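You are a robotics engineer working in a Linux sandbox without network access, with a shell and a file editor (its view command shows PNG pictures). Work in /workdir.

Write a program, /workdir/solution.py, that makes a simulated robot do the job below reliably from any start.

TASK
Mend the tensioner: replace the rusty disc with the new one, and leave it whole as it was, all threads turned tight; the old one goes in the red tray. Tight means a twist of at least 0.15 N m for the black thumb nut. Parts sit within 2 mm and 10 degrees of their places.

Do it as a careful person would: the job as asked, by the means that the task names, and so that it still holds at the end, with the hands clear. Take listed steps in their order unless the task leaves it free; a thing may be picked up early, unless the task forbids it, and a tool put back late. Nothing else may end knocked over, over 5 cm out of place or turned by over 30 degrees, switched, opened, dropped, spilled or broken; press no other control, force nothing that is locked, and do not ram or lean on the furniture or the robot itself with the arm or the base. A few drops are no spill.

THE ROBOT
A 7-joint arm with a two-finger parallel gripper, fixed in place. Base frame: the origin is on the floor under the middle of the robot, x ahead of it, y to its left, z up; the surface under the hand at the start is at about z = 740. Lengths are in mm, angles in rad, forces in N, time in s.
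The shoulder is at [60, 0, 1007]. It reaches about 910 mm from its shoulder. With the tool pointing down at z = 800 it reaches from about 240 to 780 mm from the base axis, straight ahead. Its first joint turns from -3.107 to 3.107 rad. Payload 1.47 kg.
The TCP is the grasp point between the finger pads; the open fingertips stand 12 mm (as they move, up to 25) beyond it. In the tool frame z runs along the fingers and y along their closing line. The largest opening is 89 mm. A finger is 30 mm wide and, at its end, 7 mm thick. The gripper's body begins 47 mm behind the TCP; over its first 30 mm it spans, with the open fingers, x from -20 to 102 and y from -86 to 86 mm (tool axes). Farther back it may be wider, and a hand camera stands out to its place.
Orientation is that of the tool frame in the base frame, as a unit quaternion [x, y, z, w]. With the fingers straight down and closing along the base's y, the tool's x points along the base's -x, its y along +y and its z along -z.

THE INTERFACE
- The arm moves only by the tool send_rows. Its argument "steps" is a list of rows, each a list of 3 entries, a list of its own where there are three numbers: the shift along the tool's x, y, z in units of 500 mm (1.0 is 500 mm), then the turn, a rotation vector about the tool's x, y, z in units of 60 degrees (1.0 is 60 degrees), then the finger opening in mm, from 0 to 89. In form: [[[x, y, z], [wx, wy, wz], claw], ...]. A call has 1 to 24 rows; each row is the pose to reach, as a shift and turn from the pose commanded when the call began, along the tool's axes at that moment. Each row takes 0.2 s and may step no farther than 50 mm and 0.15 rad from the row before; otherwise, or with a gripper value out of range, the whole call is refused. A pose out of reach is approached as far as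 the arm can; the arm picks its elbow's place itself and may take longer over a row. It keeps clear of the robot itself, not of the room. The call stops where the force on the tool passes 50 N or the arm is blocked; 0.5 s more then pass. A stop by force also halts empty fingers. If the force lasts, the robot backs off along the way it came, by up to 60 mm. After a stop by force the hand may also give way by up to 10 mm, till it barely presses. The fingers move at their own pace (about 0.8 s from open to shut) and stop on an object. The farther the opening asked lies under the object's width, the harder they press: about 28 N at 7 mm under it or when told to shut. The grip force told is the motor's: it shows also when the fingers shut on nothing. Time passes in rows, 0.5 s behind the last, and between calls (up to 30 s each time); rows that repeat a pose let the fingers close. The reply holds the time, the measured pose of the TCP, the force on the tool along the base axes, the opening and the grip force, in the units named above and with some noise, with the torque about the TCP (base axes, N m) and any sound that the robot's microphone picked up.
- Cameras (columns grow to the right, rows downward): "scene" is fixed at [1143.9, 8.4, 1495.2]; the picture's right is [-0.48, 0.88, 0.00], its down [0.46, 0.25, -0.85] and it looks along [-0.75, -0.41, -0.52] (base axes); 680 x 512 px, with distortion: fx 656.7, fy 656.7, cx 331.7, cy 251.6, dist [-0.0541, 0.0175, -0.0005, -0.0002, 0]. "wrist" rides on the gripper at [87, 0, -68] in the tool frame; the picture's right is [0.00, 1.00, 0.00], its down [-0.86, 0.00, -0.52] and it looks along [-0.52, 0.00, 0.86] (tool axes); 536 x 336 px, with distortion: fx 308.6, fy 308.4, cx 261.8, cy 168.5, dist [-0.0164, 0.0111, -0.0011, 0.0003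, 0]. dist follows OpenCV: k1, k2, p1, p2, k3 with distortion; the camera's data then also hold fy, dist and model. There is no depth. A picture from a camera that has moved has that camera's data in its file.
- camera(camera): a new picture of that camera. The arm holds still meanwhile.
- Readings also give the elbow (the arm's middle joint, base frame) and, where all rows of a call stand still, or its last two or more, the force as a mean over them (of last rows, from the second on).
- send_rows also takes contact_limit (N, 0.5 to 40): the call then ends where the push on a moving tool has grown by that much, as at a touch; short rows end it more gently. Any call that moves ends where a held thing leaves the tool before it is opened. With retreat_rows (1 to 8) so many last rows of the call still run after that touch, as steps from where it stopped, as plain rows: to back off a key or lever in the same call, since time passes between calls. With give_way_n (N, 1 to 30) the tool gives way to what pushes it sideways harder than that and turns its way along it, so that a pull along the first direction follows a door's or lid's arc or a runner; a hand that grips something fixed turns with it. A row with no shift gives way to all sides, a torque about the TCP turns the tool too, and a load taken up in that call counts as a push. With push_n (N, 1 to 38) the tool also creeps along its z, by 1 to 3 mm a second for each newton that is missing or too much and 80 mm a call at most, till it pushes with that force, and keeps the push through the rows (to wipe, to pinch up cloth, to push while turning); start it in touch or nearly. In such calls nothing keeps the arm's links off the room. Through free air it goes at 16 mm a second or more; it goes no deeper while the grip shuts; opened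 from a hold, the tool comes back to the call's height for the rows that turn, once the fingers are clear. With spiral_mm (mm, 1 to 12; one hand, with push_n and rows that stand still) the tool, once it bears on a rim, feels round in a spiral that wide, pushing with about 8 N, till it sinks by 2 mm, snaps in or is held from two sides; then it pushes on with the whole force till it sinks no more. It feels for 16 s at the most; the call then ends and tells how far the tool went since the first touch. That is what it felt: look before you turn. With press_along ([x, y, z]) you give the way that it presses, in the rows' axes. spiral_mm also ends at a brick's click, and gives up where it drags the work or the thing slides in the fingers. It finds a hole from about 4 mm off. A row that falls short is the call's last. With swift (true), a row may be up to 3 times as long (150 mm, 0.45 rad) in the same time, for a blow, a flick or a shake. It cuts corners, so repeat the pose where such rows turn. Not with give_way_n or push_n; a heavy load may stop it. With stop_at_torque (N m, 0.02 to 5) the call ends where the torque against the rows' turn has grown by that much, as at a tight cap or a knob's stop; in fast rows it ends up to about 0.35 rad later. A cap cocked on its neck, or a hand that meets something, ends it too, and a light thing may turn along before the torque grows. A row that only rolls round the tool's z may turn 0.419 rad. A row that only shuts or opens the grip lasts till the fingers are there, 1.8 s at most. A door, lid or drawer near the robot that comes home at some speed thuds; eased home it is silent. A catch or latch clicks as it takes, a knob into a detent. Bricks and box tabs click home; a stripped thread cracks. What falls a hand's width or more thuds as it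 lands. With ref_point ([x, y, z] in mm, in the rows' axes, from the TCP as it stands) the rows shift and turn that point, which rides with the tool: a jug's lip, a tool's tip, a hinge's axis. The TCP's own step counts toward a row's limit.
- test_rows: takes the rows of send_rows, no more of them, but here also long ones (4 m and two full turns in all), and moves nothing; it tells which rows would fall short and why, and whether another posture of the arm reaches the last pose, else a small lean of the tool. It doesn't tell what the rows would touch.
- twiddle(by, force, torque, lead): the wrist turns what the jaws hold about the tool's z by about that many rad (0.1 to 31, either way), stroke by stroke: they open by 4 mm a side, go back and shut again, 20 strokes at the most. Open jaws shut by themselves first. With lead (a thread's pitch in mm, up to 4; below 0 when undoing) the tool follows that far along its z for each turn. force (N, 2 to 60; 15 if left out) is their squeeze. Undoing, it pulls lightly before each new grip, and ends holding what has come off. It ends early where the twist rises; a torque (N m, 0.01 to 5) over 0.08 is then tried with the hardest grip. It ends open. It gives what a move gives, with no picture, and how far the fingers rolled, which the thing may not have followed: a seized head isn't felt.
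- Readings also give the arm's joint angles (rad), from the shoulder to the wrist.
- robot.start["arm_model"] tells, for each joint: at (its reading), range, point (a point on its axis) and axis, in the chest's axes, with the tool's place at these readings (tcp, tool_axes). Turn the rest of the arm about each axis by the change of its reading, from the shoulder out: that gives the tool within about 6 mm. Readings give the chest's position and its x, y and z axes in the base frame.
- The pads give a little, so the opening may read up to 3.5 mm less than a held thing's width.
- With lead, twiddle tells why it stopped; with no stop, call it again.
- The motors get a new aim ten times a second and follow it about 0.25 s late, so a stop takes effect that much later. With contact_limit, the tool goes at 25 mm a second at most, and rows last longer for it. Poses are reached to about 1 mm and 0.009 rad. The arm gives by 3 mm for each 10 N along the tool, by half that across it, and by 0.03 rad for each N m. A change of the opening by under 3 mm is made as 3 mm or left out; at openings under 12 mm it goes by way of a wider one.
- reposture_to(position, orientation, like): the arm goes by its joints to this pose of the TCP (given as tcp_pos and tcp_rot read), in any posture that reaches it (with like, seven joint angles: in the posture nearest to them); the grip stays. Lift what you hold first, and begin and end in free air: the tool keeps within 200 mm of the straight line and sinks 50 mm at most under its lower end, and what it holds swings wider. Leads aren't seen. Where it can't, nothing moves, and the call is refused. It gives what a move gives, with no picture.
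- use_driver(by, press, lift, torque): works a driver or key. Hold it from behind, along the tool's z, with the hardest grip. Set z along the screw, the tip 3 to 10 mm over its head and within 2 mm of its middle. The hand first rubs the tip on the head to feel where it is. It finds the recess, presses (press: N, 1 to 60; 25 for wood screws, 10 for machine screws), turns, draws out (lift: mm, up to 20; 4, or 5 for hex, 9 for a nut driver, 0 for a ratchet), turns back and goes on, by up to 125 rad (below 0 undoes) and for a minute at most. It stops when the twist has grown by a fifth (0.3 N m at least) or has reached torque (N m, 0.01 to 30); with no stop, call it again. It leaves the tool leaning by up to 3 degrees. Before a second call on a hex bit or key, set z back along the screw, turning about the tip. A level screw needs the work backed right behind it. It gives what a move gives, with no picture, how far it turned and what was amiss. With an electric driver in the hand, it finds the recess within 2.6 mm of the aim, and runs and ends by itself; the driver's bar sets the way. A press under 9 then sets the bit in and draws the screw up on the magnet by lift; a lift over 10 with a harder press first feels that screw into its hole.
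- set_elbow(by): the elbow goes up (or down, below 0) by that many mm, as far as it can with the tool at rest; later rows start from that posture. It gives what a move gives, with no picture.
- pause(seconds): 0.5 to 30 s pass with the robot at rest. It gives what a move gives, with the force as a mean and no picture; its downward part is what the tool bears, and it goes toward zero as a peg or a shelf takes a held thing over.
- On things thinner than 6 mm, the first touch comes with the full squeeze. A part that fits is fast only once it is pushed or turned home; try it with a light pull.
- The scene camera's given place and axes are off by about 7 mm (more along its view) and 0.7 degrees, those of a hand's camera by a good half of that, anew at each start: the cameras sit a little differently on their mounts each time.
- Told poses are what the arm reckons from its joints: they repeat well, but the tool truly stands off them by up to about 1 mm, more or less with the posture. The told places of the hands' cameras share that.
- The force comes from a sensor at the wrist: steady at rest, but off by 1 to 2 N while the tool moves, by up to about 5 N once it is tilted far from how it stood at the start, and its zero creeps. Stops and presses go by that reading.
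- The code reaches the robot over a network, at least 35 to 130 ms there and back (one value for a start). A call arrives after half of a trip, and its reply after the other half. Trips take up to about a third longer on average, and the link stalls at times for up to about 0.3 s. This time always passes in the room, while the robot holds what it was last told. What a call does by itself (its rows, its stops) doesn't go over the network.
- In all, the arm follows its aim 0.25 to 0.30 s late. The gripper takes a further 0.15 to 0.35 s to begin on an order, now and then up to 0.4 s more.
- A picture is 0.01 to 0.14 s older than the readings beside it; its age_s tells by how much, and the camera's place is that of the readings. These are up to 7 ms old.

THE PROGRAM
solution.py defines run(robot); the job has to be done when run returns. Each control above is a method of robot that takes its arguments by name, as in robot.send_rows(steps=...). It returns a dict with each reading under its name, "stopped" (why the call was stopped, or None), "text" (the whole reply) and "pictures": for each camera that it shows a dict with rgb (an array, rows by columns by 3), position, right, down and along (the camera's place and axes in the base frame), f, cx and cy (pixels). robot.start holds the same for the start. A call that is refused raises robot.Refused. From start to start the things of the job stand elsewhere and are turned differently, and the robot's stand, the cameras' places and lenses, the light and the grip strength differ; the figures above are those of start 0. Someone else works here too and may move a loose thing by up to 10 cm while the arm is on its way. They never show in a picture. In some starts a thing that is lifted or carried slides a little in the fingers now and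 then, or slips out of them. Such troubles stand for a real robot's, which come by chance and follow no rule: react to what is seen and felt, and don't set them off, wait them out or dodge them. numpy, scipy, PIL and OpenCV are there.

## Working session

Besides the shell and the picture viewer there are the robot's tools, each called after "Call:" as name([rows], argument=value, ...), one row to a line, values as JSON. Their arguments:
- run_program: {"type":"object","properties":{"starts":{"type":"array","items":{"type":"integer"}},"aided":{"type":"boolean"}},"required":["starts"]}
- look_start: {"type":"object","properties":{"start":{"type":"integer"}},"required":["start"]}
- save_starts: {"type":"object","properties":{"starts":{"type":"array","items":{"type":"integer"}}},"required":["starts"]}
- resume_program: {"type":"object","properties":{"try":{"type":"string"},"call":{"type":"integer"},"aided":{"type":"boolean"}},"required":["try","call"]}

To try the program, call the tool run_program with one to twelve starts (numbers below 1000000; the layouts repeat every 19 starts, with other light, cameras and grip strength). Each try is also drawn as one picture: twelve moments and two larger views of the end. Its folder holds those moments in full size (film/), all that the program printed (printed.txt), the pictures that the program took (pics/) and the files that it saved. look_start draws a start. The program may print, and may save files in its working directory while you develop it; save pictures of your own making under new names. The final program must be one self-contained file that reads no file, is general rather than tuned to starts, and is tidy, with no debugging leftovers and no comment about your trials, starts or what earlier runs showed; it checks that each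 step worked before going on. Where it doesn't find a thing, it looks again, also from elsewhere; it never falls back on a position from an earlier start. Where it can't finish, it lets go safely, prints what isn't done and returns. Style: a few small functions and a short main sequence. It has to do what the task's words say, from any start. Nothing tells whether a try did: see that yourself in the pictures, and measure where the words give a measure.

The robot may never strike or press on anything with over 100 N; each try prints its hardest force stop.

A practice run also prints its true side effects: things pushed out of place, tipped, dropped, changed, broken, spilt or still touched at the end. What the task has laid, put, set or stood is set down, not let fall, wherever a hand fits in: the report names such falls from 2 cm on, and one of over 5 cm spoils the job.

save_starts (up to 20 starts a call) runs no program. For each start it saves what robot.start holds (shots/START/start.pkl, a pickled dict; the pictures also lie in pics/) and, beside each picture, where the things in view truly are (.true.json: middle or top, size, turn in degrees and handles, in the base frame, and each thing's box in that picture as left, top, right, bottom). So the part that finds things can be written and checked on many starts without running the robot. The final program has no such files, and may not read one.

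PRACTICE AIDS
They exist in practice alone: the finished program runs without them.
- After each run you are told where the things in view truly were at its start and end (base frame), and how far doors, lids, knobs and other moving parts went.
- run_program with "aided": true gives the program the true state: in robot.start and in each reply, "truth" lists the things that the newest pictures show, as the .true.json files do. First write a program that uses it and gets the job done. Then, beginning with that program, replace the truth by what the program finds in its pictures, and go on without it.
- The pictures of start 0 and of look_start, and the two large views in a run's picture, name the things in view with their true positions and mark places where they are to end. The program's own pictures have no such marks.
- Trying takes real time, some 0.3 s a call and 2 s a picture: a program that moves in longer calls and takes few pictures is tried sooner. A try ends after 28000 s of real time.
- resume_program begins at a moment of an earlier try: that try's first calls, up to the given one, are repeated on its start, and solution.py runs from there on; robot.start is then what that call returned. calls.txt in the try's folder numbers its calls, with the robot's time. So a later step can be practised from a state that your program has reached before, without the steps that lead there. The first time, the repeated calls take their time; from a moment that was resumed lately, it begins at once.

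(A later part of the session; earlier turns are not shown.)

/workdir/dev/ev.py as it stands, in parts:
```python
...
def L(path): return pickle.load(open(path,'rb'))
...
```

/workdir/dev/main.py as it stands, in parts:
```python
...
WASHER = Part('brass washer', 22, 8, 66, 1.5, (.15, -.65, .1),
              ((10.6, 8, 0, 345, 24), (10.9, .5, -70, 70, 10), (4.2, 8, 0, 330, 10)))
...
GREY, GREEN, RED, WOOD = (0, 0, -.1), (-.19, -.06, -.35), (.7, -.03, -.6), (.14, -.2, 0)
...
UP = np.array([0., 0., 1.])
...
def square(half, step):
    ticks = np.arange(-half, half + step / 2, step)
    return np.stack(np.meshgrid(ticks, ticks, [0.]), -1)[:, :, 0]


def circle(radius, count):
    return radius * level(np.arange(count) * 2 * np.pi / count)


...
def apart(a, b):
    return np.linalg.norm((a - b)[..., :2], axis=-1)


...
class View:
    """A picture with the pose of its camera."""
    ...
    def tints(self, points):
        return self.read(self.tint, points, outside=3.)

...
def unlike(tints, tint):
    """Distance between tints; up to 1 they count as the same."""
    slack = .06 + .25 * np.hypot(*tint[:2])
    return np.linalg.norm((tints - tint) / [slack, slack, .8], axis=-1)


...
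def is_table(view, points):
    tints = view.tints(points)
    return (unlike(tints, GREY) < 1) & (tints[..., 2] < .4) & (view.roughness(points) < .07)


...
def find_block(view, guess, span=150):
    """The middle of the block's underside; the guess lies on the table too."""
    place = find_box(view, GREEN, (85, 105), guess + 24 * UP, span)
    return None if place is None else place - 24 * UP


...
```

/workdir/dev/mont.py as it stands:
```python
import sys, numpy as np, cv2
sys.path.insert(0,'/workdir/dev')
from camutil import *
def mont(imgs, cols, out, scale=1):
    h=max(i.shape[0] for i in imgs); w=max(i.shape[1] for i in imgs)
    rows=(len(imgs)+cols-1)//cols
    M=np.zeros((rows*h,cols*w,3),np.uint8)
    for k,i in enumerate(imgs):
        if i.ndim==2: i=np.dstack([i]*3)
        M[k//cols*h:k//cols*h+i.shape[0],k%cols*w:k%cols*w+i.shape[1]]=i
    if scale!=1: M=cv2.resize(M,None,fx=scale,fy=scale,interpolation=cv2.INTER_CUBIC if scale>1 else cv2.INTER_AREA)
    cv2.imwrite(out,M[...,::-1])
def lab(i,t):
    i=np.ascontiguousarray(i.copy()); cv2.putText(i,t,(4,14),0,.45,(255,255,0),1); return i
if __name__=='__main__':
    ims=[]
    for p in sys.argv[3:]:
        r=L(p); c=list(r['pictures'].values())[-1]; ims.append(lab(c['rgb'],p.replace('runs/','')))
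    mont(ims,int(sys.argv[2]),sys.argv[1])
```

Call:
run_program(starts=[100,101,102,103,104,105,106,107,108,109,110,111])

```text
start 100: the program ran to its end; ended at 539 s after 347 calls; force stops 0; side effects: none; picture: runs/027_start100/film.png
truly, at the start (base frame, mm): green service block middle [502.0, 175.0, 791.0], turned -66.0 degrees; disc middle [472.0, 316.0, 760.0], turned 89.0 degrees; disc middle [502.0, 175.0, 804.0], turned -66.0 degrees; brass pressure washer middle [502.0, 175.0, 810.0], turned -66.0 degrees; cone spring middle [502.0, 175.0, 822.0], turned -66.0 degrees; black thumb nut middle [502.0, 175.0, 837.0], turned -66.0 degrees; rusty disc middle [502.0, 175.0, 800.0], turned -66.0 degrees; red tray top [524.0, -9.0, 744.0], turned -98.0 degrees; peg board middle [503.0, 375.0, 752.0], turned -91.0 degrees; tensioner leaflet middle [775.0, 228.0, 873.0], turned -108.0 degrees; red tray middle [524.0, -9.0, 751.0], turned -98.0 degrees
truly, at the end (base frame, mm): green service block middle [502.0, 175.0, 791.0], turned -67.0 degrees; disc middle [502.0, 176.0, 800.0], turned 139.0 degrees; disc middle [501.0, 176.0, 804.0], turned -68.0 degrees; brass pressure washer middle [502.0, 176.0, 810.0], turned -68.0 degrees; cone spring middle [502.0, 176.0, 822.0], turned -51.0 degrees; black thumb nut middle [502.0, 175.0, 837.0], turned -28.0 degrees; rusty disc middle [526.0, -9.0, 746.0], turned -91.0 degrees; red tray top [524.0, -9.0, 744.0], turned -98.0 degrees; red tray middle [524.0, -9.0, 751.0], turned -98.0 degrees; peg board middle [503.0, 375.0, 752.0], turned -91.0 degrees; tensioner leaflet middle [775.0, 228.0, 873.0], turned -108.0 degrees
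The thumb nut is tight with 0.22 N m.

start 101: the program ran to its end; ended at 30 s after 29 calls; force stops 0; side effects: none; picture: runs/027_start101/film.png
truly, at the start (base frame, mm): green service block middle [556.0, 282.0, 791.0], turned -138.0 degrees; disc middle [463.0, 423.0, 760.0], turned 101.0 degrees; disc middle [556.0, 282.0, 804.0], turned -138.0 degrees; brass pressure washer middle [556.0, 282.0, 810.0], turned -138.0 degrees; cone spring middle [556.0, 282.0, 822.0], turned -138.0 degrees; black thumb nut middle [556.0, 282.0, 837.0], turned -138.0 degrees; rusty disc middle [556.0, 282.0, 800.0], turned -138.0 degrees; red tray top [521.0, 124.0, 744.0], turned -71.0 degrees; peg board middle [481.0, 488.0, 752.0], turned -79.0 degrees
truly, at the end (base frame, mm): green service block middle [556.0, 282.0, 791.0], turned -138.0 degrees; disc middle [463.0, 423.0, 760.0], turned 101.0 degrees; tensioner leaflet middle [796.0, 254.0, 873.0], turned -84.0 degrees; red tray middle [521.0, 124.0, 751.0], turned -71.0 degrees; yellow t-shirt middle [622.0, -194.0, 748.0], its own corners (two of the hem, then the upper outer ends) [[688.0, -73.0, 742.0], [681.0, -74.0, 756.0], [759.0, -174.0, 749.0], [768.0, -185.0, 750.0]], the middle of its top edge [526.0, -97.0, 763.0], 32% lying open
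Stopped: the pictures of the tensioner do not agree. Not done: survey the table, unscrew the thumb nut, take off the thumb nut, take off the cone spring, take off the brass washer, take off the upper disc, lay the rusty disc in the tray, put on the new disc, put on the upper disc, put on the brass washer, put on the cone spring, start the nut on its thread, run the nut down, tighten the nut, check the height of the stack.

start 102: the program ran to its end; ended at 543 s after 350 calls; force stops 0; side effects: none; picture: runs/027_start102/film.png
truly, at the start (base frame, mm): green service block middle [623.0, 146.0, 791.0], turned -104.0 degrees; disc middle [531.0, 345.0, 760.0], turned 69.0 degrees; disc middle [623.0, 146.0, 804.0], turned -104.0 degrees; brass pressure washer middle [623.0, 146.0, 810.0], turned -104.0 degrees; cone spring middle [623.0, 146.0, 822.0], turned -104.0 degrees; black thumb nut middle [623.0, 146.0, 837.0], turned -104.0 degrees; rusty disc middle [623.0, 146.0, 800.0], turned -104.0 degrees; red tray top [551.0, -34.0, 744.0], turned -69.0 degrees; peg board middle [581.0, 391.0, 752.0], turned -111.0 degrees
truly, at the end (base frame, mm): green service block middle [623.0, 146.0, 791.0], turned -104.0 degrees; disc middle [623.0, 146.0, 800.0], turned 147.0 degrees; disc middle [622.0, 146.0, 804.0], turned -104.0 degrees; brass pressure washer middle [623.0, 146.0, 810.0], turned -104.0 degrees; cone spring middle [622.0, 145.0, 822.0], turned -104.0 degrees; black thumb nut middle [623.0, 146.0, 837.0], turned 75.0 degrees; rusty disc middle [552.0, -36.0, 746.0], turned -122.0 degrees; red tray top [551.0, -34.0, 744.0], turned -69.0 degrees; red tray middle [551.0, -34.0, 751.0], turned -69.0 degrees;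 tensioner leaflet middle [827.0, 69.0, 873.0], turned -87.0 degrees; peg board middle [581.0, 391.0, 752.0], turned -111.0 degrees
Trying again: the thumb nut is not where it was.
The thumb nut is tight with 0.21 N m.

start 103: the program ran to its end; ended at 521 s after 338 calls; force stops 0; side effects: none; picture: runs/027_start103/film.png
truly, at the start (base frame, mm): green service block middle [488.0, 252.0, 791.0], turned -121.0 degrees; disc middle [580.0, 421.0, 760.0], turned 99.0 degrees; disc middle [488.0, 252.0, 804.0], turned -121.0 degrees; brass pressure washer middle [488.0, 252.0, 810.0], turned -121.0 degrees; cone spring middle [488.0, 252.0, 822.0], turned -121.0 degrees; black thumb nut middle [488.0, 252.0, 837.0], turned -121.0 degrees; rusty disc middle [488.0, 252.0, 800.0], turned -121.0 degrees; red tray top [616.0, 63.0, 744.0], turned -74.0 degrees; red tray middle [616.0, 63.0, 751.0], turned -74.0 degrees; yellow t-shirt middle [722.0, -194.0, 748.0], its own corners (two of the hem, then the upper outer ends) [[788.0, -73.0, 742.0], [781.0, -74.0, 756.0], [859.0, -174.0, 749.0], [868.0, -185.0, 750.0]], the middle of its top edge [626.0, -96.0, 763.0], 32% lying open
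truly, at the end (base frame, mm): green service block middle [488.0, 252.0, 791.0], turned -121.0 degrees; disc middle [488.0, 252.0, 800.0], turned 139.0 degrees; disc middle [488.0, 252.0, 804.0], turned -120.0 degrees; brass pressure washer middle [488.0, 252.0, 810.0], turned -105.0 degrees; cone spring middle [488.0, 252.0, 822.0], turned -121.0 degrees; black thumb nut middle [488.0, 252.0, 837.0], turned -37.0 degrees; rusty disc middle [617.0, 61.0, 746.0], turned -143.0 degrees; red tray top [616.0, 63.0, 744.0], turned -74.0 degrees; red tray middle [616.0, 63.0, 751.0], turned -74.0 degrees; peg board middle [600.0, 485.0, 752.0], turned -81.0 degrees
The thumb nut is tight with 0.19 N m.

start 104: the program ran to its end; ended at 518 s after 340 calls; force stops 0; side effects: none; picture: runs/027_start104/film.png
truly, at the start (base frame, mm): green service block middle [514.0, 371.0, 791.0], turned -89.0 degrees; disc middle [614.0, 476.0, 760.0], turned 95.0 degrees; disc middle [514.0, 371.0, 804.0], turned -89.0 degrees; brass pressure washer middle [514.0, 371.0, 810.0], turned -89.0 degrees; cone spring middle [514.0, 371.0, 822.0], turned -89.0 degrees; black thumb nut middle [514.0, 371.0, 837.0], turned -89.0 degrees; rusty disc middle [514.0, 371.0, 800.0], turned -89.0 degrees; red tray top [614.0, 124.0, 744.0], turned -66.0 degrees
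truly, at the end (base frame, mm): green service block middle [514.0, 371.0, 791.0], turned -90.0 degrees; disc middle [515.0, 371.0, 800.0], turned 94.0 degrees; disc middle [514.0, 371.0, 804.0], turned -90.0 degrees; brass pressure washer middle [515.0, 371.0, 810.0], turned -90.0 degrees; cone spring middle [515.0, 370.0, 822.0], turned -90.0 degrees; black thumb nut middle [514.0, 371.0, 837.0], turned 93.0 degrees; rusty disc middle [615.0, 123.0, 746.0], turned -116.0 degrees; red tray top [614.0, 124.0, 744.0], turned -66.0 degrees; red tray middle [614.0, 124.0, 751.0], turned -66.0 degrees; peg board middle [638.0, 539.0, 752.0], turned -85.0 degrees
The thumb nut is tight with 0.22 N m.

start 105: the program ran to its end; ended at 515 s after 342 calls; force stops 0; side effects: none; picture: runs/027_start105/film.png
truly, at the start (base frame, mm): green service block middle [639.0, 301.0, 791.0], turned -84.0 degrees; disc middle [661.0, 426.0, 760.0], turned 80.0 degrees; disc middle [639.0, 301.0, 804.0], turned -84.0 degrees; brass pressure washer middle [639.0, 301.0, 810.0], turned -84.0 degrees; cone spring middle [639.0, 301.0, 822.0], turned -84.0 degrees; black thumb nut middle [639.0, 301.0, 837.0], turned -84.0 degrees; rusty disc middle [639.0, 301.0, 800.0], turned -84.0 degrees; red tray top [672.0, 98.0, 744.0], turned -67.0 degrees
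truly, at the end (base frame, mm): green service block middle [639.0, 301.0, 791.0], turned -84.0 degrees; disc middle [639.0, 301.0, 800.0], turned 26.0 degrees; disc middle [639.0, 301.0, 804.0], turned -84.0 degrees; brass pressure washer middle [639.0, 301.0, 810.0], turned -84.0 degrees; cone spring middle [639.0, 301.0, 822.0], turned -85.0 degrees; black thumb nut middle [639.0, 301.0, 837.0], turned 115.0 degrees; rusty disc middle [674.0, 98.0, 746.0], turned -103.0 degrees; red tray top [672.0, 98.0, 744.0], turned -67.0 degrees; red tray middle [672.0, 98.0, 751.0], turned -67.0 degrees; peg board middle [701.0, 480.0, 752.0], turned -100.0 degrees; tensioner leaflet middle [929.0, 324.0, 873.0], turned -100.0 degrees
The thumb nut is tight with 0.20 N m.

start 106: the program ran to its end; ended at 569 s after 382 calls; force stops 0; side effects: none; picture: runs/027_start106/film.png
truly, at the start (base frame, mm): green service block middle [475.0, 316.0, 791.0], turned -123.0 degrees; disc middle [485.0, 441.0, 760.0], turned 87.0 degrees; disc middle [475.0, 316.0, 804.0], turned -123.0 degrees; brass pressure washer middle [475.0, 316.0, 810.0], turned -123.0 degrees; cone spring middle [475.0, 316.0, 822.0], turned -123.0 degrees; black thumb nut middle [475.0, 316.0, 837.0], turned -123.0 degrees; rusty disc middle [475.0, 316.0, 800.0], turned -123.0 degrees; red tray top [503.0, 62.0, 744.0], turned -99.0 degrees; red tray middle [503.0, 62.0, 751.0], turned -99.0 degrees; yellow t-shirt middle [622.0, -194.0, 748.0], its own corners (two of the hem, then the upper outer ends) [[688.0, -73.0, 742.0], [681.0, -74.0, 756.0], [759.0, -174.0, 749.0], [768.0, -185.0, 750.0]], the middle of its top edge [526.0, -97.0, 763.0], 32% lying open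; tensioner leaflet middle [770.0, 293.0, 873.0], turned -86.0 degrees
truly, at the end (base frame, mm): green service block middle [475.0, 316.0, 791.0], turned -123.0 degrees; disc middle [476.0, 316.0, 800.0], turned 81.0 degrees; disc middle [475.0, 316.0, 804.0], turned -124.0 degrees; brass pressure washer middle [475.0, 316.0, 810.0], turned -124.0 degrees; cone spring middle [475.0, 316.0, 822.0], turned -124.0 degrees; black thumb nut middle [475.0, 316.0, 837.0], turned 85.0 degrees; rusty disc middle [505.0, 62.0, 746.0], turned -154.0 degrees; red tray top [503.0, 62.0, 744.0], turned -99.0 degrees; red tray middle [503.0, 62.0, 751.0], turned -99.0 degrees; peg board middle [519.0, 499.0, 752.0], turned -93.0 degrees; tensioner leaflet middle [770.0, 293.0, 873.0], turned -86.0 degrees
Trying again: the brass washer has slipped.
The thumb nut is tight with 0.19 N m.

start 107: the program ran to its end; ended at 505 s after 337 calls; force stops 0; side effects: none; picture: runs/027_start107/film.png
truly, at the start (base frame, mm): green service block middle [588.0, 226.0, 791.0], turned -101.0 degrees; disc middle [517.0, 366.0, 760.0], turned 111.0 degrees; disc middle [588.0, 226.0, 804.0], turned -101.0 degrees; brass pressure washer middle [588.0, 226.0, 810.0], turned -101.0 degrees; cone spring middle [588.0, 226.0, 822.0], turned -101.0 degrees; black thumb nut middle [588.0, 226.0, 837.0], turned -101.0 degrees; rusty disc middle [588.0, 226.0, 800.0], turned -101.0 degrees; red tray top [500.0, 46.0, 744.0], turned -92.0 degrees; red tray middle [500.0, 46.0, 751.0], turned -92.0 degrees; tensioner leaflet middle [780.0, 170.0, 873.0], turned -97.0 degrees; yellow t-shirt middle [622.0, -244.0, 748.0], its own corners (two of the hem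, then the upper outer ends) [[688.0, -123.0, 742.0], [681.0, -124.0, 756.0], [759.0, -224.0, 749.0], [768.0, -235.0, 750.0]], the middle of its top edge [526.0, -147.0, 763.0], 32% lying open
truly, at the end (base frame, mm): green service block middle [588.0, 226.0, 791.0], turned -101.0 degrees; disc middle [588.0, 226.0, 800.0], turned 146.0 degrees; disc middle [588.0, 226.0, 804.0], turned -104.0 degrees; brass pressure washer middle [588.0, 226.0, 810.0], turned -85.0 degrees; cone spring middle [588.0, 226.0, 822.0], turned -102.0 degrees; black thumb nut middle [588.0, 226.0, 837.0], turned 80.0 degrees; rusty disc middle [500.0, 46.0, 746.0], turned -119.0 degrees; red tray top [500.0, 46.0, 744.0], turned -92.0 degrees; red tray middle [500.0, 46.0, 751.0], turned -92.0 degrees; peg board middle [524.0, 432.0, 752.0], turned -69.0 degrees; tensioner leaflet middle [780.0, 170.0, 873.0], turned -97.0 degrees
The thumb nut is tight with 0.21 N m.

start 108: the program ran to its end; ended at 530 s after 336 calls; force stops 0; side effects: none; picture: runs/027_start108/film.png
truly, at the start (base frame, mm): green service block middle [651.0, 191.0, 791.0], turned -64.0 degrees; disc middle [626.0, 325.0, 760.0], turned 100.0 degrees; disc middle [651.0, 191.0, 804.0], turned -64.0 degrees; brass pressure washer middle [651.0, 191.0, 810.0], turned -64.0 degrees; cone spring middle [651.0, 191.0, 822.0], turned -64.0 degrees; black thumb nut middle [651.0, 191.0, 837.0], turned -64.0 degrees; rusty disc middle [651.0, 191.0, 800.0], turned -64.0 degrees; red tray top [581.0, 11.0, 744.0], turned -112.0 degrees; red tray middle [581.0, 11.0, 751.0], turned -112.0 degrees; peg board middle [645.0, 389.0, 752.0], turned -80.0 degrees
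truly, at the end (base frame, mm): green service block middle [651.0, 191.0, 791.0], turned -64.0 degrees; disc middle [652.0, 191.0, 800.0], turned 138.0 degrees; disc middle [652.0, 191.0, 804.0], turned -64.0 degrees; brass pressure washer middle [652.0, 192.0, 810.0], turned -48.0 degrees; cone spring middle [652.0, 191.0, 822.0], turned -31.0 degrees; black thumb nut middle [651.0, 191.0, 837.0], turned 158.0 degrees; rusty disc middle [582.0, 10.0, 746.0], turned -78.0 degrees; red tray top [581.0, 11.0, 744.0], turned -112.0 degrees; red tray middle [581.0, 11.0, 751.0], turned -112.0 degrees; peg board middle [645.0, 389.0, 752.0], turned -80.0 degrees; tensioner leaflet middle [908.0, 160.0, 873.0], turned -78.0 degrees
The thumb nut is tight with 0.24 N m.

start 109: the program ran to its end; ended at 518 s after 340 calls; force stops 0; side effects: none; picture: runs/027_start109/film.png
truly, at the start (base frame, mm): green service block middle [599.0, 339.0, 791.0], turned -134.0 degrees; disc middle [570.0, 469.0, 760.0], turned 101.0 degrees; disc middle [599.0, 339.0, 804.0], turned -134.0 degrees; brass pressure washer middle [599.0, 339.0, 810.0], turned -134.0 degrees; cone spring middle [599.0, 339.0, 822.0], turned -134.0 degrees; black thumb nut middle [599.0, 339.0, 837.0], turned -134.0 degrees; rusty disc middle [599.0, 339.0, 800.0], turned -134.0 degrees; red tray top [594.0, 112.0, 744.0], turned -92.0 degrees; red tray middle [594.0, 112.0, 751.0], turned -92.0 degrees; yellow t-shirt middle [722.0, -144.0, 748.0], its own corners (two of the hem, then the upper outer ends) [[788.0, -23.0, 742.0], [781.0, -24.0, 756.0], [859.0, -124.0, 749.0], [868.0, -135.0, 750.0]], the middle of its top edge [626.0, -46.0, 763.0], 32% lying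 open
truly, at the end (base frame, mm): green service block middle [598.0, 339.0, 791.0], turned -134.0 degrees; disc middle [599.0, 339.0, 800.0], turned 91.0 degrees; disc middle [598.0, 339.0, 804.0], turned -134.0 degrees; brass pressure washer middle [598.0, 340.0, 810.0], turned -134.0 degrees; cone spring middle [598.0, 340.0, 822.0], turned -134.0 degrees; black thumb nut middle [598.0, 339.0, 837.0], turned 42.0 degrees; rusty disc middle [596.0, 110.0, 746.0], turned -154.0 degrees; red tray top [595.0, 112.0, 744.0], turned -92.0 degrees; red tray middle [595.0, 112.0, 751.0], turned -92.0 degrees; peg board middle [588.0, 534.0, 752.0], turned -79.0 degrees; tensioner leaflet middle [850.0, 283.0, 873.0], turned -99.0 degrees
The thumb nut is tight with 0.19 N m.

start 110: the program ran to its end; ended at 603 s after 395 calls; force stops 0; side effects: none; picture: runs/027_start110/film.png
truly, at the start (base frame, mm): green service block middle [656.0, 196.0, 791.0], turned -89.0 degrees; disc middle [614.0, 366.0, 760.0], turned 81.0 degrees; disc middle [656.0, 196.0, 804.0], turned -89.0 degrees; brass pressure washer middle [656.0, 196.0, 810.0], turned -89.0 degrees; cone spring middle [656.0, 196.0, 822.0], turned -89.0 degrees; black thumb nut middle [656.0, 196.0, 837.0], turned -89.0 degrees; rusty disc middle [656.0, 196.0, 800.0], turned -89.0 degrees; red tray top [690.0, 13.0, 744.0], turned -75.0 degrees; peg board middle [652.0, 421.0, 752.0], turned -99.0 degrees
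truly, at the end (base frame, mm): green service block middle [656.0, 196.0, 791.0], turned -89.0 degrees; disc middle [656.0, 196.0, 800.0], turned 131.0 degrees; disc middle [656.0, 197.0, 804.0], turned -90.0 degrees; brass pressure washer middle [656.0, 196.0, 810.0], turned -95.0 degrees; cone spring middle [655.0, 196.0, 822.0], turned -91.0 degrees; black thumb nut middle [656.0, 196.0, 837.0], turned 125.0 degrees; rusty disc middle [691.0, 11.0, 746.0], turned -106.0 degrees; red tray top [690.0, 13.0, 744.0], turned -75.0 degrees; red tray middle [690.0, 13.0, 751.0], turned -75.0 degrees; peg board middle [652.0, 421.0, 752.0], turned -99.0 degrees; tensioner leaflet middle [925.0, 225.0, 873.0], turned -105.0 degrees
Trying again: the brass washer has slipped.
Trying again: the thumb nut is not between the fingers.
The thumb nut is tight with 0.22 N m.

start 111: the program ran to its end; ended at 512 s after 335 calls; force stops 0; side effects: none; picture: runs/027_start111/film.png
truly, at the start (base frame, mm): green service block middle [195.0, -468.0, 791.0], turned 135.0 degrees; disc middle [388.0, -473.0, 760.0], turned 0.0 degrees; disc middle [195.0, -468.0, 804.0], turned 135.0 degrees; brass pressure washer middle [195.0, -468.0, 810.0], turned 135.0 degrees; cone spring middle [195.0, -468.0, 822.0], turned 135.0 degrees; black thumb nut middle [195.0, -468.0, 837.0], turned 135.0 degrees; rusty disc middle [195.0, -468.0, 800.0], turned 135.0 degrees; red tray top [28.0, -479.0, 744.0], turned -161.0 degrees; red tray middle [28.0, -479.0, 751.0], turned -161.0 degrees; tensioner leaflet middle [190.0, -713.0, 873.0], turned -173.0 degrees
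truly, at the end (base frame, mm): green service block middle [194.0, -468.0, 791.0], turned 135.0 degrees; disc middle [195.0, -468.0, 800.0], turned 31.0 degrees; disc middle [195.0, -468.0, 804.0], turned 135.0 degrees; brass pressure washer middle [195.0, -468.0, 810.0], turned 135.0 degrees; cone spring middle [194.0, -468.0, 822.0], turned 135.0 degrees; black thumb nut middle [194.0, -468.0, 837.0], turned 3.0 degrees; rusty disc middle [28.0, -480.0, 746.0], turned 115.0 degrees; red tray top [28.0, -479.0, 744.0], turned -161.0 degrees; red tray middle [28.0, -479.0, 751.0], turned -161.0 degrees; tensioner leaflet middle [190.0, -713.0, 873.0], turned -173.0 degrees; peg board middle [448.0, -503.0, 752.0], turned -180.0 degrees
The thumb nut is tight with 0.25 N m.
```

```bash
cd /workdir; ls runs/027_start101/pics; cat runs/027_start101/calls.txt | tr '\n' ';'; cat dev/ev.py; python - <<'E'
import cv2,glob,numpy as np
fs=sorted(glob.glob('/workdir/runs/027_start101/pics/*wrist.png'))
ims=[cv2.imread(f) for f in fs][:9]
while len(ims)%3: ims.append(ims[0]*0)
cv2.imwrite('/tmp/m.png',np.vstack([np.hstack(ims[i:i+3]) for i in range(0,len(ims),3)]))
E
```

```text
000_scene.json
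000_scene.png
000_wrist.json
000_wrist.png
003_wrist.json
003_wrist.png
007_wrist.json
007_wrist.png
010_wrist.json
010_wrist.png
015_wrist.json
015_wrist.png
020_wrist.json
020_wrist.png
023_wrist.json
023_wrist.png
028_wrist.json
028_wrist.png
033_wrist.json
033_wrist.png
1 2.3 s reposture_to;2 3.4 s pause;3 3.6 s camera;4 5.7 s send_rows;5 6.8 s pause;6 6.9 s camera;7 7.8 s send_rows;8 8.9 s pause;9 9.1 s camera;10 11.0 s send_rows;11 11.8 s send_rows;12 13.0 s pause;13 13.1 s camera;14 15.2 s send_rows;15 16.0 s send_rows;16 17.1 s pause;17 17.3 s camera;18 19.0 s send_rows;19 20.1 s pause;20 20.3 s camera;21 22.2 s send_rows;22 23.0 s send_rows;23 24.2 s pause;24 24.3 s camera;25 26.3 s send_rows;26 27.2 s send_rows;27 28.3 s pause;28 28.5 s camera;29 29.6 s send_rows;import sys,os,glob,pickle,json; sys.path.insert(0,'/workdir/dev')
from main import *
from mont import mont,lab
np.set_printoptions(precision=2,suppress=True,linewidth=200)
def L(path): return pickle.load(open(path,'rb'))
STARTS=(0,1,2,3,6,7,8,9,10,11,16,17)
cal=L('/workdir/dev/cal009.pkl')
def tr(r, name): return [t for t in r['truth'] if t['name'].startswith(name) and 'centre' in t]
def kind(t):
    n=t['name']
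    return NUT if n.startswith('black') else SPRING if n.startswith('cone') else WASHER if n.startswith('brass') else RUSTY if n.startswith('rusty') else (UPPER if t['tilt']>90 else NEW) if n=='disc' else None
def pics(starts=STARTS):
    for s in starts:
        for f in sorted(glob.glob(f'/workdir/runs/009_start{s}/v*.pkl')):
            r=L(f)
            if 'wrist' in r['pictures']: yield s,os.path.basename(f)[:-4],View(r['pictures']['wrist'],cal[s][:6]),r
def parts(r):
    for t in r['truth']:
        k=kind(t) if 'centre' in t else None
        if k:
            c=np.array(t['centre'],float); c[2]-=k.height/2
            R=Rotation.from_quat(r['last']['tcp_rot']).as_matrix()
            yield k,('hand' if c[2]>845 else 'stud' if c[2]>790 else 'rest'),c,R.T@(c-r['last']['tcp_pos']),R
def rep(k,x):
    x=np.array(x); print(k,len(x),'mean',x.mean(0),'sd',x.std(0),'min',x.min(0),'max',x.max(0))
```

View /tmp/m.png

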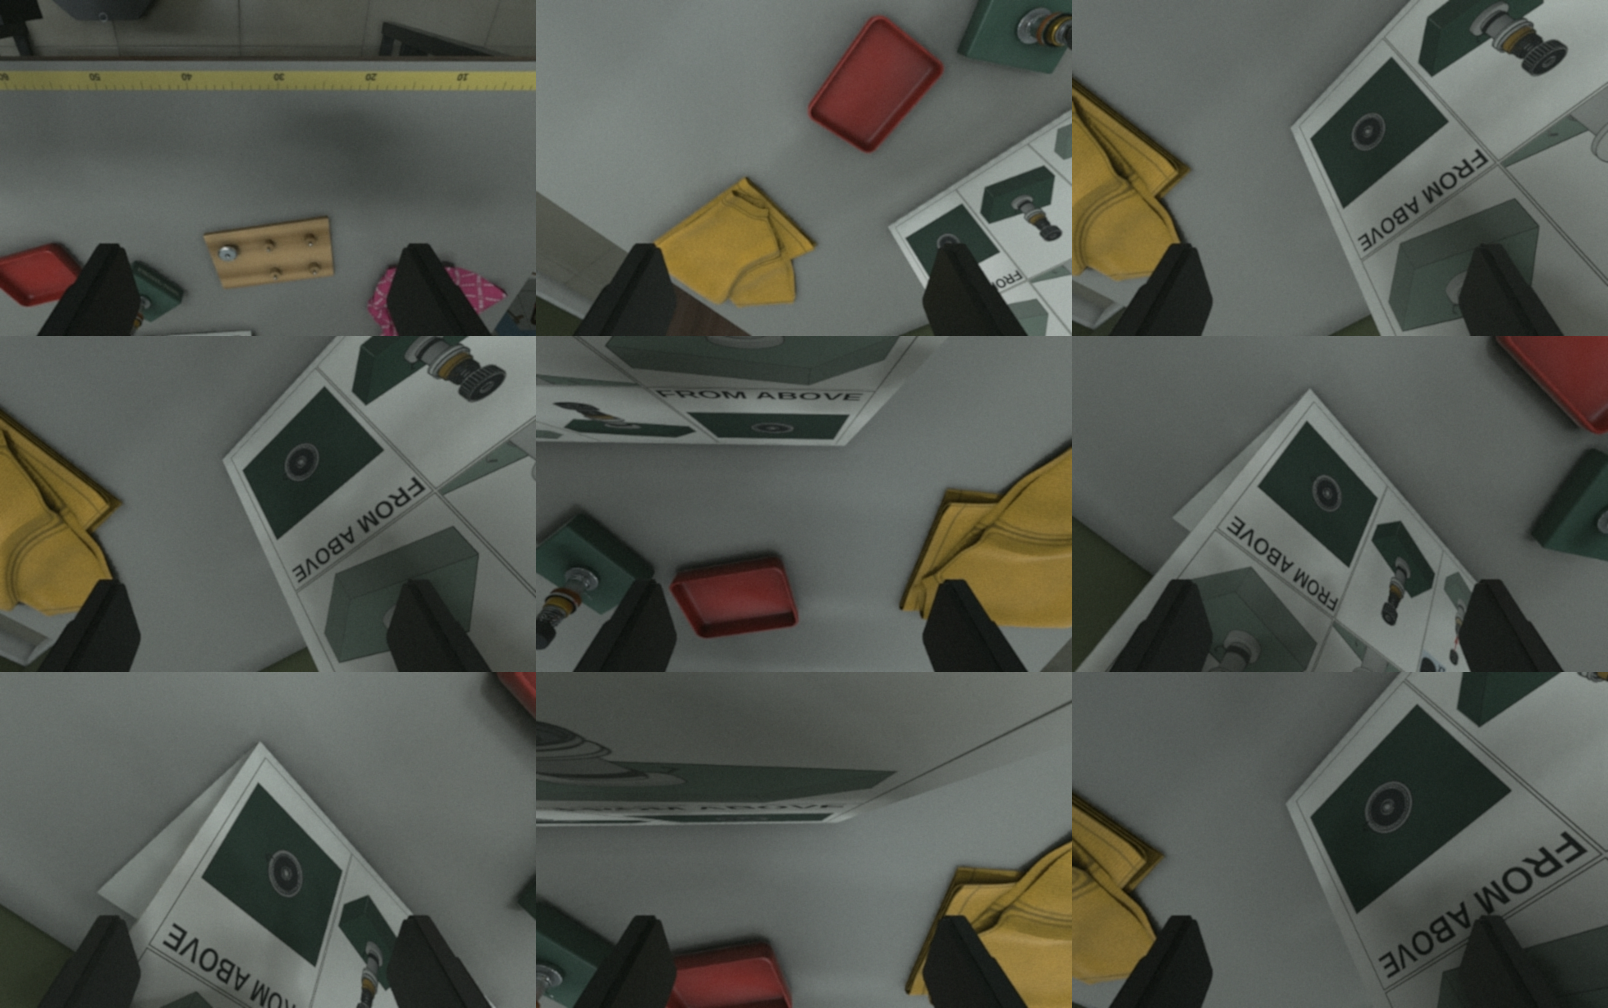

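View /workdir/runs/027_start101/pics/000_scene.png

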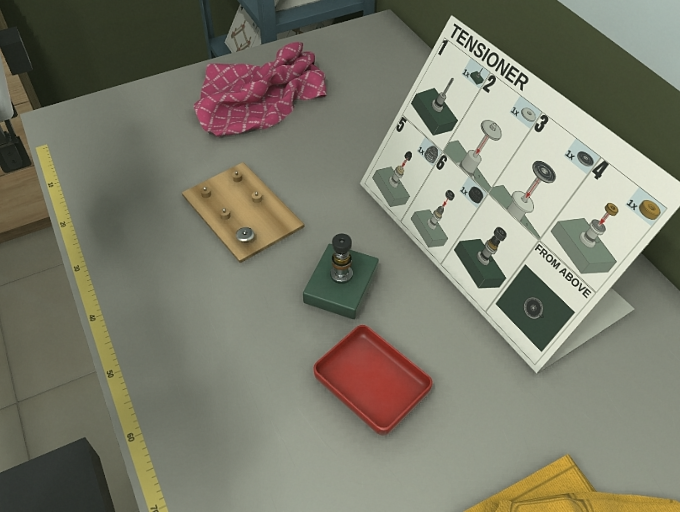

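```bash
cd /workdir; ls shots | sort -n | tr '\n' ' '; ls shots/0 shots/0/pics; du -sh shots runs; df -h . | tail -1
```

```text
0 1 2 3 4 5 6 7 8 9 10 11 12 13 14 15 16 17 18 shots/0:
pics
start.pkl

shots/0/pics:
000_scene.json
000_scene.png
000_scene.true.json
000_wrist.json
000_wrist.png
000_wrist.true.json
43M	shots
3.7G	runs
/dev/vda        252G  5.3G   76G   7% /
```

Call:
save_starts(starts=[101,200,201,202,203,204,205,206,207,208,209,210,211,212,213,214,215,216,217,218])

```text
shots/101: start.pkl, pics/000_scene.true.json, pics/000_wrist.true.json
shots/200: start.pkl, pics/000_scene.true.json, pics/000_wrist.true.json
shots/201: start.pkl, pics/000_scene.true.json, pics/000_wrist.true.json
shots/202: start.pkl, pics/000_scene.true.json, pics/000_wrist.true.json
shots/203: start.pkl, pics/000_scene.true.json, pics/000_wrist.true.json
shots/204: start.pkl, pics/000_scene.true.json, pics/000_wrist.true.json
shots/205: start.pkl, pics/000_scene.true.json, pics/000_wrist.true.json
shots/206: start.pkl, pics/000_scene.true.json, pics/000_wrist.true.json
shots/207: start.pkl, pics/000_scene.true.json, pics/000_wrist.true.json
shots/208: start.pkl, pics/000_scene.true.json, pics/000_wrist.true.json
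shots/209: start.pkl, pics/000_scene.true.json, pics/000_wrist.true.json
shots/210: start.pkl, pics/000_scene.true.json, pics/000_wrist.true.json
shots/211: start.pkl, pics/000_scene.true.json, pics/000_wrist.true.json
shots/212: start.pkl, pics/000_scene.true.json, pics/000_wrist.true.json
shots/213: start.pkl, pics/000_scene.true.json, pics/000_wrist.true.json
shots/214: start.pkl, pics/000_scene.true.json, pics/000_wrist.true.json
shots/215: start.pkl, pics/000_scene.true.json, pics/000_wrist.true.json
shots/216: start.pkl, pics/000_scene.true.json, pics/000_wrist.true.json
shots/217: start.pkl, pics/000_scene.true.json, pics/000_wrist.true.json
shots/218: start.pkl, pics/000_scene.true.json, pics/000_wrist.true.json
```

Call:
save_starts(starts=[219,220,221,222,223,224,225,226,227,228,229,230,231,232,233,234,235,236,237,238])

```text
shots/219: start.pkl, pics/000_scene.true.json, pics/000_wrist.true.json
shots/220: start.pkl, pics/000_scene.true.json, pics/000_wrist.true.json
shots/221: start.pkl, pics/000_scene.true.json, pics/000_wrist.true.json
shots/222: start.pkl, pics/000_scene.true.json, pics/000_wrist.true.json
shots/223: start.pkl, pics/000_scene.true.json, pics/000_wrist.true.json
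shots/224: start.pkl, pics/000_scene.true.json, pics/000_wrist.true.json
shots/225: start.pkl, pics/000_scene.true.json, pics/000_wrist.true.json
shots/226: start.pkl, pics/000_scene.true.json, pics/000_wrist.true.json
shots/227: start.pkl, pics/000_scene.true.json, pics/000_wrist.true.json
shots/228: start.pkl, pics/000_scene.true.json, pics/000_wrist.true.json
shots/229: start.pkl, pics/000_scene.true.json, pics/000_wrist.true.json
shots/230: start.pkl, pics/000_scene.true.json, pics/000_wrist.true.json
shots/231: start.pkl, pics/000_scene.true.json, pics/000_wrist.true.json
shots/232: start.pkl, pics/000_scene.true.json, pics/000_wrist.true.json
shots/233: start.pkl, pics/000_scene.true.json, pics/000_wrist.true.json
shots/234: start.pkl, pics/000_scene.true.json, pics/000_wrist.true.json
shots/235: start.pkl, pics/000_scene.true.json, pics/000_wrist.true.json
shots/236: start.pkl, pics/000_scene.true.json, pics/000_wrist.true.json
shots/237: start.pkl, pics/000_scene.true.json, pics/000_wrist.true.json
shots/238: start.pkl, pics/000_scene.true.json, pics/000_wrist.true.json
```

Call:
save_starts(starts=[239,240,241,242,243,244,245,246,247,248,249,250,251,252,253,254,255,256,257,258])

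```text
shots/239: start.pkl, pics/000_scene.true.json, pics/000_wrist.true.json
shots/240: start.pkl, pics/000_scene.true.json, pics/000_wrist.true.json
shots/241: start.pkl, pics/000_scene.true.json, pics/000_wrist.true.json
shots/242: start.pkl, pics/000_scene.true.json, pics/000_wrist.true.json
shots/243: start.pkl, pics/000_scene.true.json, pics/000_wrist.true.json
shots/244: start.pkl, pics/000_scene.true.json, pics/000_wrist.true.json
shots/245: start.pkl, pics/000_scene.true.json, pics/000_wrist.true.json
shots/246: start.pkl, pics/000_scene.true.json, pics/000_wrist.true.json
shots/247: start.pkl, pics/000_scene.true.json, pics/000_wrist.true.json
shots/248: start.pkl, pics/000_scene.true.json, pics/000_wrist.true.json
shots/249: start.pkl, pics/000_scene.true.json, pics/000_wrist.true.json
shots/250: start.pkl, pics/000_scene.true.json, pics/000_wrist.true.json
shots/251: start.pkl, pics/000_scene.true.json, pics/000_wrist.true.json
shots/252: start.pkl, pics/000_scene.true.json, pics/000_wrist.true.json
shots/253: start.pkl, pics/000_scene.true.json, pics/000_wrist.true.json
shots/254: start.pkl, pics/000_scene.true.json, pics/000_wrist.true.json
shots/255: start.pkl, pics/000_scene.true.json, pics/000_wrist.true.json
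shots/256: start.pkl, pics/000_scene.true.json, pics/000_wrist.true.json
shots/257: start.pkl, pics/000_scene.true.json, pics/000_wrist.true.json
shots/258: start.pkl, pics/000_scene.true.json, pics/000_wrist.true.json
```

Call:
save_starts(starts=[259,260,261,262,263,264,265,266,267,268,269,270,271,272,273,274,275,276,277,278])

```text
shots/259: start.pkl, pics/000_scene.true.json, pics/000_wrist.true.json
shots/260: start.pkl, pics/000_scene.true.json, pics/000_wrist.true.json
shots/261: start.pkl, pics/000_scene.true.json, pics/000_wrist.true.json
shots/262: start.pkl, pics/000_scene.true.json, pics/000_wrist.true.json
shots/263: start.pkl, pics/000_scene.true.json, pics/000_wrist.true.json
shots/264: start.pkl, pics/000_scene.true.json, pics/000_wrist.true.json
shots/265: start.pkl, pics/000_scene.true.json, pics/000_wrist.true.json
shots/266: start.pkl, pics/000_scene.true.json, pics/000_wrist.true.json
shots/267: start.pkl, pics/000_scene.true.json, pics/000_wrist.true.json
shots/268: start.pkl, pics/000_scene.true.json, pics/000_wrist.true.json
shots/269: start.pkl, pics/000_scene.true.json, pics/000_wrist.true.json
shots/270: start.pkl, pics/000_scene.true.json, pics/000_wrist.true.json
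shots/271: start.pkl, pics/000_scene.true.json, pics/000_wrist.true.json
shots/272: start.pkl, pics/000_scene.true.json, pics/000_wrist.true.json
shots/273: start.pkl, pics/000_scene.true.json, pics/000_wrist.true.json
shots/274: start.pkl, pics/000_scene.true.json, pics/000_wrist.true.json
shots/275: start.pkl, pics/000_scene.true.json, pics/000_wrist.true.json
shots/276: start.pkl, pics/000_scene.true.json, pics/000_wrist.true.json
shots/277: start.pkl, pics/000_scene.true.json, pics/000_wrist.true.json
shots/278: start.pkl, pics/000_scene.true.json, pics/000_wrist.true.json
```

Call:
save_starts(starts=[279,280,281,282,283,284,285,286,287,288,289,290,291,292,293,294,295,296,297,298])

```text
shots/279: start.pkl, pics/000_scene.true.json, pics/000_wrist.true.json
shots/280: start.pkl, pics/000_scene.true.json, pics/000_wrist.true.json
shots/281: start.pkl, pics/000_scene.true.json, pics/000_wrist.true.json
shots/282: start.pkl, pics/000_scene.true.json, pics/000_wrist.true.json
shots/283: start.pkl, pics/000_scene.true.json, pics/000_wrist.true.json
shots/284: start.pkl, pics/000_scene.true.json, pics/000_wrist.true.json
shots/285: start.pkl, pics/000_scene.true.json, pics/000_wrist.true.json
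shots/286: start.pkl, pics/000_scene.true.json, pics/000_wrist.true.json
shots/287: start.pkl, pics/000_scene.true.json, pics/000_wrist.true.json
shots/288: start.pkl, pics/000_scene.true.json, pics/000_wrist.true.json
shots/289: start.pkl, pics/000_scene.true.json, pics/000_wrist.true.json
shots/290: start.pkl, pics/000_scene.true.json, pics/000_wrist.true.json
shots/291: start.pkl, pics/000_scene.true.json, pics/000_wrist.true.json
shots/292: start.pkl, pics/000_scene.true.json, pics/000_wrist.true.json
shots/293: start.pkl, pics/000_scene.true.json, pics/000_wrist.true.json
shots/294: start.pkl, pics/000_scene.true.json, pics/000_wrist.true.json
shots/295: start.pkl, pics/000_scene.true.json, pics/000_wrist.true.json
shots/296: start.pkl, pics/000_scene.true.json, pics/000_wrist.true.json
shots/297: start.pkl, pics/000_scene.true.json, pics/000_wrist.true.json
shots/298: start.pkl, pics/000_scene.true.json, pics/000_wrist.true.json
```

```bash
cd /workdir/dev; cat > t_scene.py <<'E'
from ev import *
def scenes():
    for d in sorted(glob.glob('/workdir/shots/*'),key=lambda p:int(p.split('/')[-1])):
        st=L(d+'/start.pkl'); t=json.load(open(d+'/pics/000_scene.true.json'))
        t=t if isinstance(t,list) else t.get('things',t)
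        g=[x for x in t if x['name'].startswith('green')]
        yield int(d.split('/')[-1]),View(st['pictures']['scene']),(np.array([*g[0]['centre'][:2],740.]) if g else None)
def cands(view,tint,size,guess,span):
    grid = guess + square(span + size[1], 3)
    mask = np.uint8(unlike(view.tints(grid), tint) < 1)
    mask = cv2.morphologyEx(mask, cv2.MORPH_OPEN, np.ones((3, 3)))
    for outline in cv2.findContours(mask, cv2.RETR_EXTERNAL, cv2.CHAIN_APPROX_SIMPLE)[0]:
        middle, sides, _ = cv2.minAreaRect(outline)
        place = grid[0, 0] + 3 * np.array([*middle, 0])
        m = np.abs(np.log(3 * (np.sort(sides) + 1) / size)).max()
        t = is_table(view, place + circle(size[1], 40)[None]).mean()
        if m<.6 and apart(place, guess) < span: yield place,m,t,3*(np.sort(sides)+1)
if __name__=='__main__':
    mid=np.array([60,0,740.]); bad=0; E=[]
    for s,v,g in scenes():
        p=find_block(v,mid,800)
        cs=sorted(cands(v,GREEN,(85,105),mid+24*UP,800),key=lambda c:c[1]+max(0,.6-c[2]))
        e=None if p is None else apart(p,g)
        real=[c for c in cs if apart(c[0],g)<40]; fake=[c for c in cs if apart(c[0],g)>=40]
        E.append([real[0][1] if real else 9, real[0][2] if real else 9, fake[0][1] if fake else 9, fake[0][2] if fake else 9, e or 999])
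        if e is None or e>30: print(s,s%19,e,[(round(apart(c[0],g)),round(c[1],2),round(c[2],2),c[3].round()) for c in cs[:3]])
    E=np.array(E); print(len(E)); print(np.percentile(E,[0,5,25,50,75,95,100],axis=0))
E
python t_scene.py
```

```text
17 17 42.50171139305078 [(43, np.float64(0.12), np.float64(0.95), array([ 84., 118.])), (361, np.float64(0.46), np.float64(0.45), array([ 75., 166.])), (330, np.float64(0.38), np.float64(0.32), array([ 58., 108.]))]
101 6 274.02191575488365 [(274, np.float64(0.11), np.float64(0.6), array([ 86., 118.])), (11, np.float64(0.12), np.float64(0.9), array([ 86., 118.])), (211, np.float64(0.55), np.float64(0.32), array([49., 94.]))]
201 11 30.34391786225216 [(30, np.float64(0.22), np.float64(0.82), array([ 86., 131.])), (320, np.float64(0.42), np.float64(0.52), array([ 82., 160.]))]
215 6 37.80783217572337 [(38, np.float64(0.18), np.float64(0.8), array([102., 102.])), (195, np.float64(0.34), np.float64(0.32), array([ 60., 107.])), (285, np.float64(0.51), np.float64(0.4), array([ 79., 174.]))]
219 10 35.85018444126112 [(36, np.float64(0.12), np.float64(0.8), array([ 96., 114.]))]
221 12 47.24206166246101 [(47, np.float64(0.05), np.float64(0.68), array([ 85., 110.])), (226, np.float64(0.3), np.float64(0.62), array([ 85., 141.])), (148, np.float64(0.59), np.float64(0.6), array([ 47., 100.]))]
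235 7 290.7022056612852 [(291, np.float64(0.09), np.float64(0.6), array([ 93., 113.])), (22, np.float64(0.11), np.float64(0.82), array([ 85., 118.])), (212, np.float64(0.51), np.float64(0.4), array([51., 94.]))]
242 14 30.516539045359732 [(31, np.float64(0.15), np.float64(0.9), array([ 98., 103.])), (274, np.float64(0.28), np.float64(0.3), array([ 76., 139.])), (205, np.float64(0.38), np.float64(0.28), array([58., 88.]))]
252 5 34.28144778906205 [(34, np.float64(0.22), np.float64(0.78), array([106., 107.])), (199, np.float64(0.47), np.float64(0.68), array([ 82., 168.])), (206, np.float64(0.47), np.float64(0.55), array([ 53., 113.]))]
266 0 194.60610825930638 [(195, np.float64(0.14), np.float64(0.52), array([82., 92.])), (10, np.float64(0.21), np.float64(0.95), array([105., 108.])), (238, np.float64(0.47), np.float64(0.62), array([ 90., 168.]))]
297 12 35.12017583058537 [(35, np.float64(0.15), np.float64(0.85), array([ 87., 122.])), (222, np.float64(0.21), np.float64(0.52), array([ 82., 130.]))]
298 13 36.667285410332184 [(37, np.float64(0.12), np.float64(0.82), array([ 96., 117.]))]
119
[[  0.04   0.65   0.05   0.15   0.8 ]
 [  0.08   0.78   0.13   0.27   2.61]
 [  0.11   0.82   0.24   0.45   7.92]
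 [  0.15   0.88   0.37   0.55  13.82]
 [  0.2    0.95   9.     9.    19.73]
 [  0.24   1.     9.     9.    36.78]
 [  9.     9.     9.     9.   290.7 ]]
```

```bash
cd /workdir/dev; cat > t_scene2.py <<'E'
from t_scene import *
mid=np.array([60,0,740.]); R=[];F=[]
def feats(v,c):
    p=c[0]
    f=[c[1]]+[is_table(v,p+circle(r,40)[None]).mean() for r in (65,75,85,105)]
    f.append(np.mean(v.tints(p+circle(70,40)[None])[0][:,2]>.3))
    g=p+46*UP+square(18,1.5)
    u=unlike(v.tints(g),WASHER.tint); f+= [u.min(), (u<1.2).sum()]
    return f
for s,v,g in scenes():
    for c in cands(v,GREEN,(85,105),mid+24*UP,800):
        (R if apart(c[0],g)<60 else F).append(feats(v,c)+[s])
R=np.array(R);F=np.array(F)
print(len(R),len(F)); print(np.percentile(R,[0,2,10,50,90,98,100],axis=0)); print(np.percentile(F,[0,2,10,50,90,98,100],axis=0))
print(F[np.argsort(F[:,0]+1-F[:,2])][:12]); print(R[np.argsort(R[:,0]+1-R[:,2])][-6:])
E
python t_scene2.py
```

```text
119 140
[[  0.04   0.25   0.5    0.68   0.65   0.     0.28   0.     0.  ]
 [  0.05   0.28   0.6    0.73   0.72   0.     0.3    0.     2.36]
 [  0.09   0.38   0.68   0.82   0.78   0.     0.45   0.    11.8 ]
 [  0.15   0.55   0.8    0.93   0.88   0.     0.92  25.   239.  ]
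 [  0.22   0.68   0.9    0.97   0.97   0.     1.48  60.2  286.2 ]
 [  0.25   0.75   0.93   1.     1.     0.     1.7   76.64 295.64]
 [  0.29   0.78   1.     1.     1.     0.     1.72  79.   298.  ]]
[[  0.09   0.     0.     0.03   0.15   0.     1.45   0.     0.  ]
 [  0.12   0.     0.04   0.1    0.23   0.     1.54   0.     1.78]
 [  0.16   0.05   0.15   0.23   0.28   0.17   1.65   0.    12.  ]
 [  0.36   0.28   0.33   0.38   0.45   0.47   2.8    0.   235.  ]
 [  0.53   0.62   0.62   0.63   0.62   0.65   2.9    0.   285.  ]
 [  0.58   0.72   0.7    0.71   0.72   0.78   2.94   0.   292.88]
 [  0.6    0.75   0.78   0.78   0.75   0.8    2.97   0.   297.  ]]
[[  0.16   0.62   0.7    0.53   0.4    0.65   1.74   0.   246.  ]
 [  0.12   0.75   0.65   0.65   0.68   0.33   2.88   0.   285.  ]
 [  0.13   0.45   0.6    0.57   0.72   0.23   2.82   0.   202.  ]
 [  0.14   0.72   0.6    0.6    0.53   0.     1.83   0.   266.  ]
 [  0.16   0.57   0.57   0.68   0.75   0.33   2.86   0.     2.  ]
 [  0.37   0.6    0.78   0.78   0.53   0.17   2.8    0.   289.  ]
 [  0.15   0.75   0.55   0.57   0.5    0.     1.76   0.   289.  ]
 [  0.24   0.72   0.62   0.65   0.5    0.3    1.56   0.   271.  ]
 [  0.29   0.6    0.68   0.57   0.62   0.3    1.73   0.     4.  ]
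 [  0.17   0.33   0.53   0.62   0.5    0.33   2.9    0.    15.  ]
 [  0.36   0.62   0.7    0.65   0.53   0.35   1.87   0.   285.  ]
 [  0.19   0.55   0.53   0.47   0.42   0.38   1.73   0.   247.  ]]
[[  0.19   0.5    0.6    0.78   0.82   0.     0.7   40.   250.  ]
 [  0.24   0.53   0.65   0.85   0.78   0.     0.3   73.   280.  ]
 [  0.25   0.53   0.65   0.78   0.88   0.     0.59  74.   237.  ]
 [  0.22   0.47   0.6    0.78   0.82   0.     0.56  52.   201.  ]
 [  0.25   0.28   0.6    0.85   0.88   0.     0.83  51.     0.  ]
 [  0.23   0.25   0.5    0.85   0.95   0.     1.22   0.   230.  ]]
```

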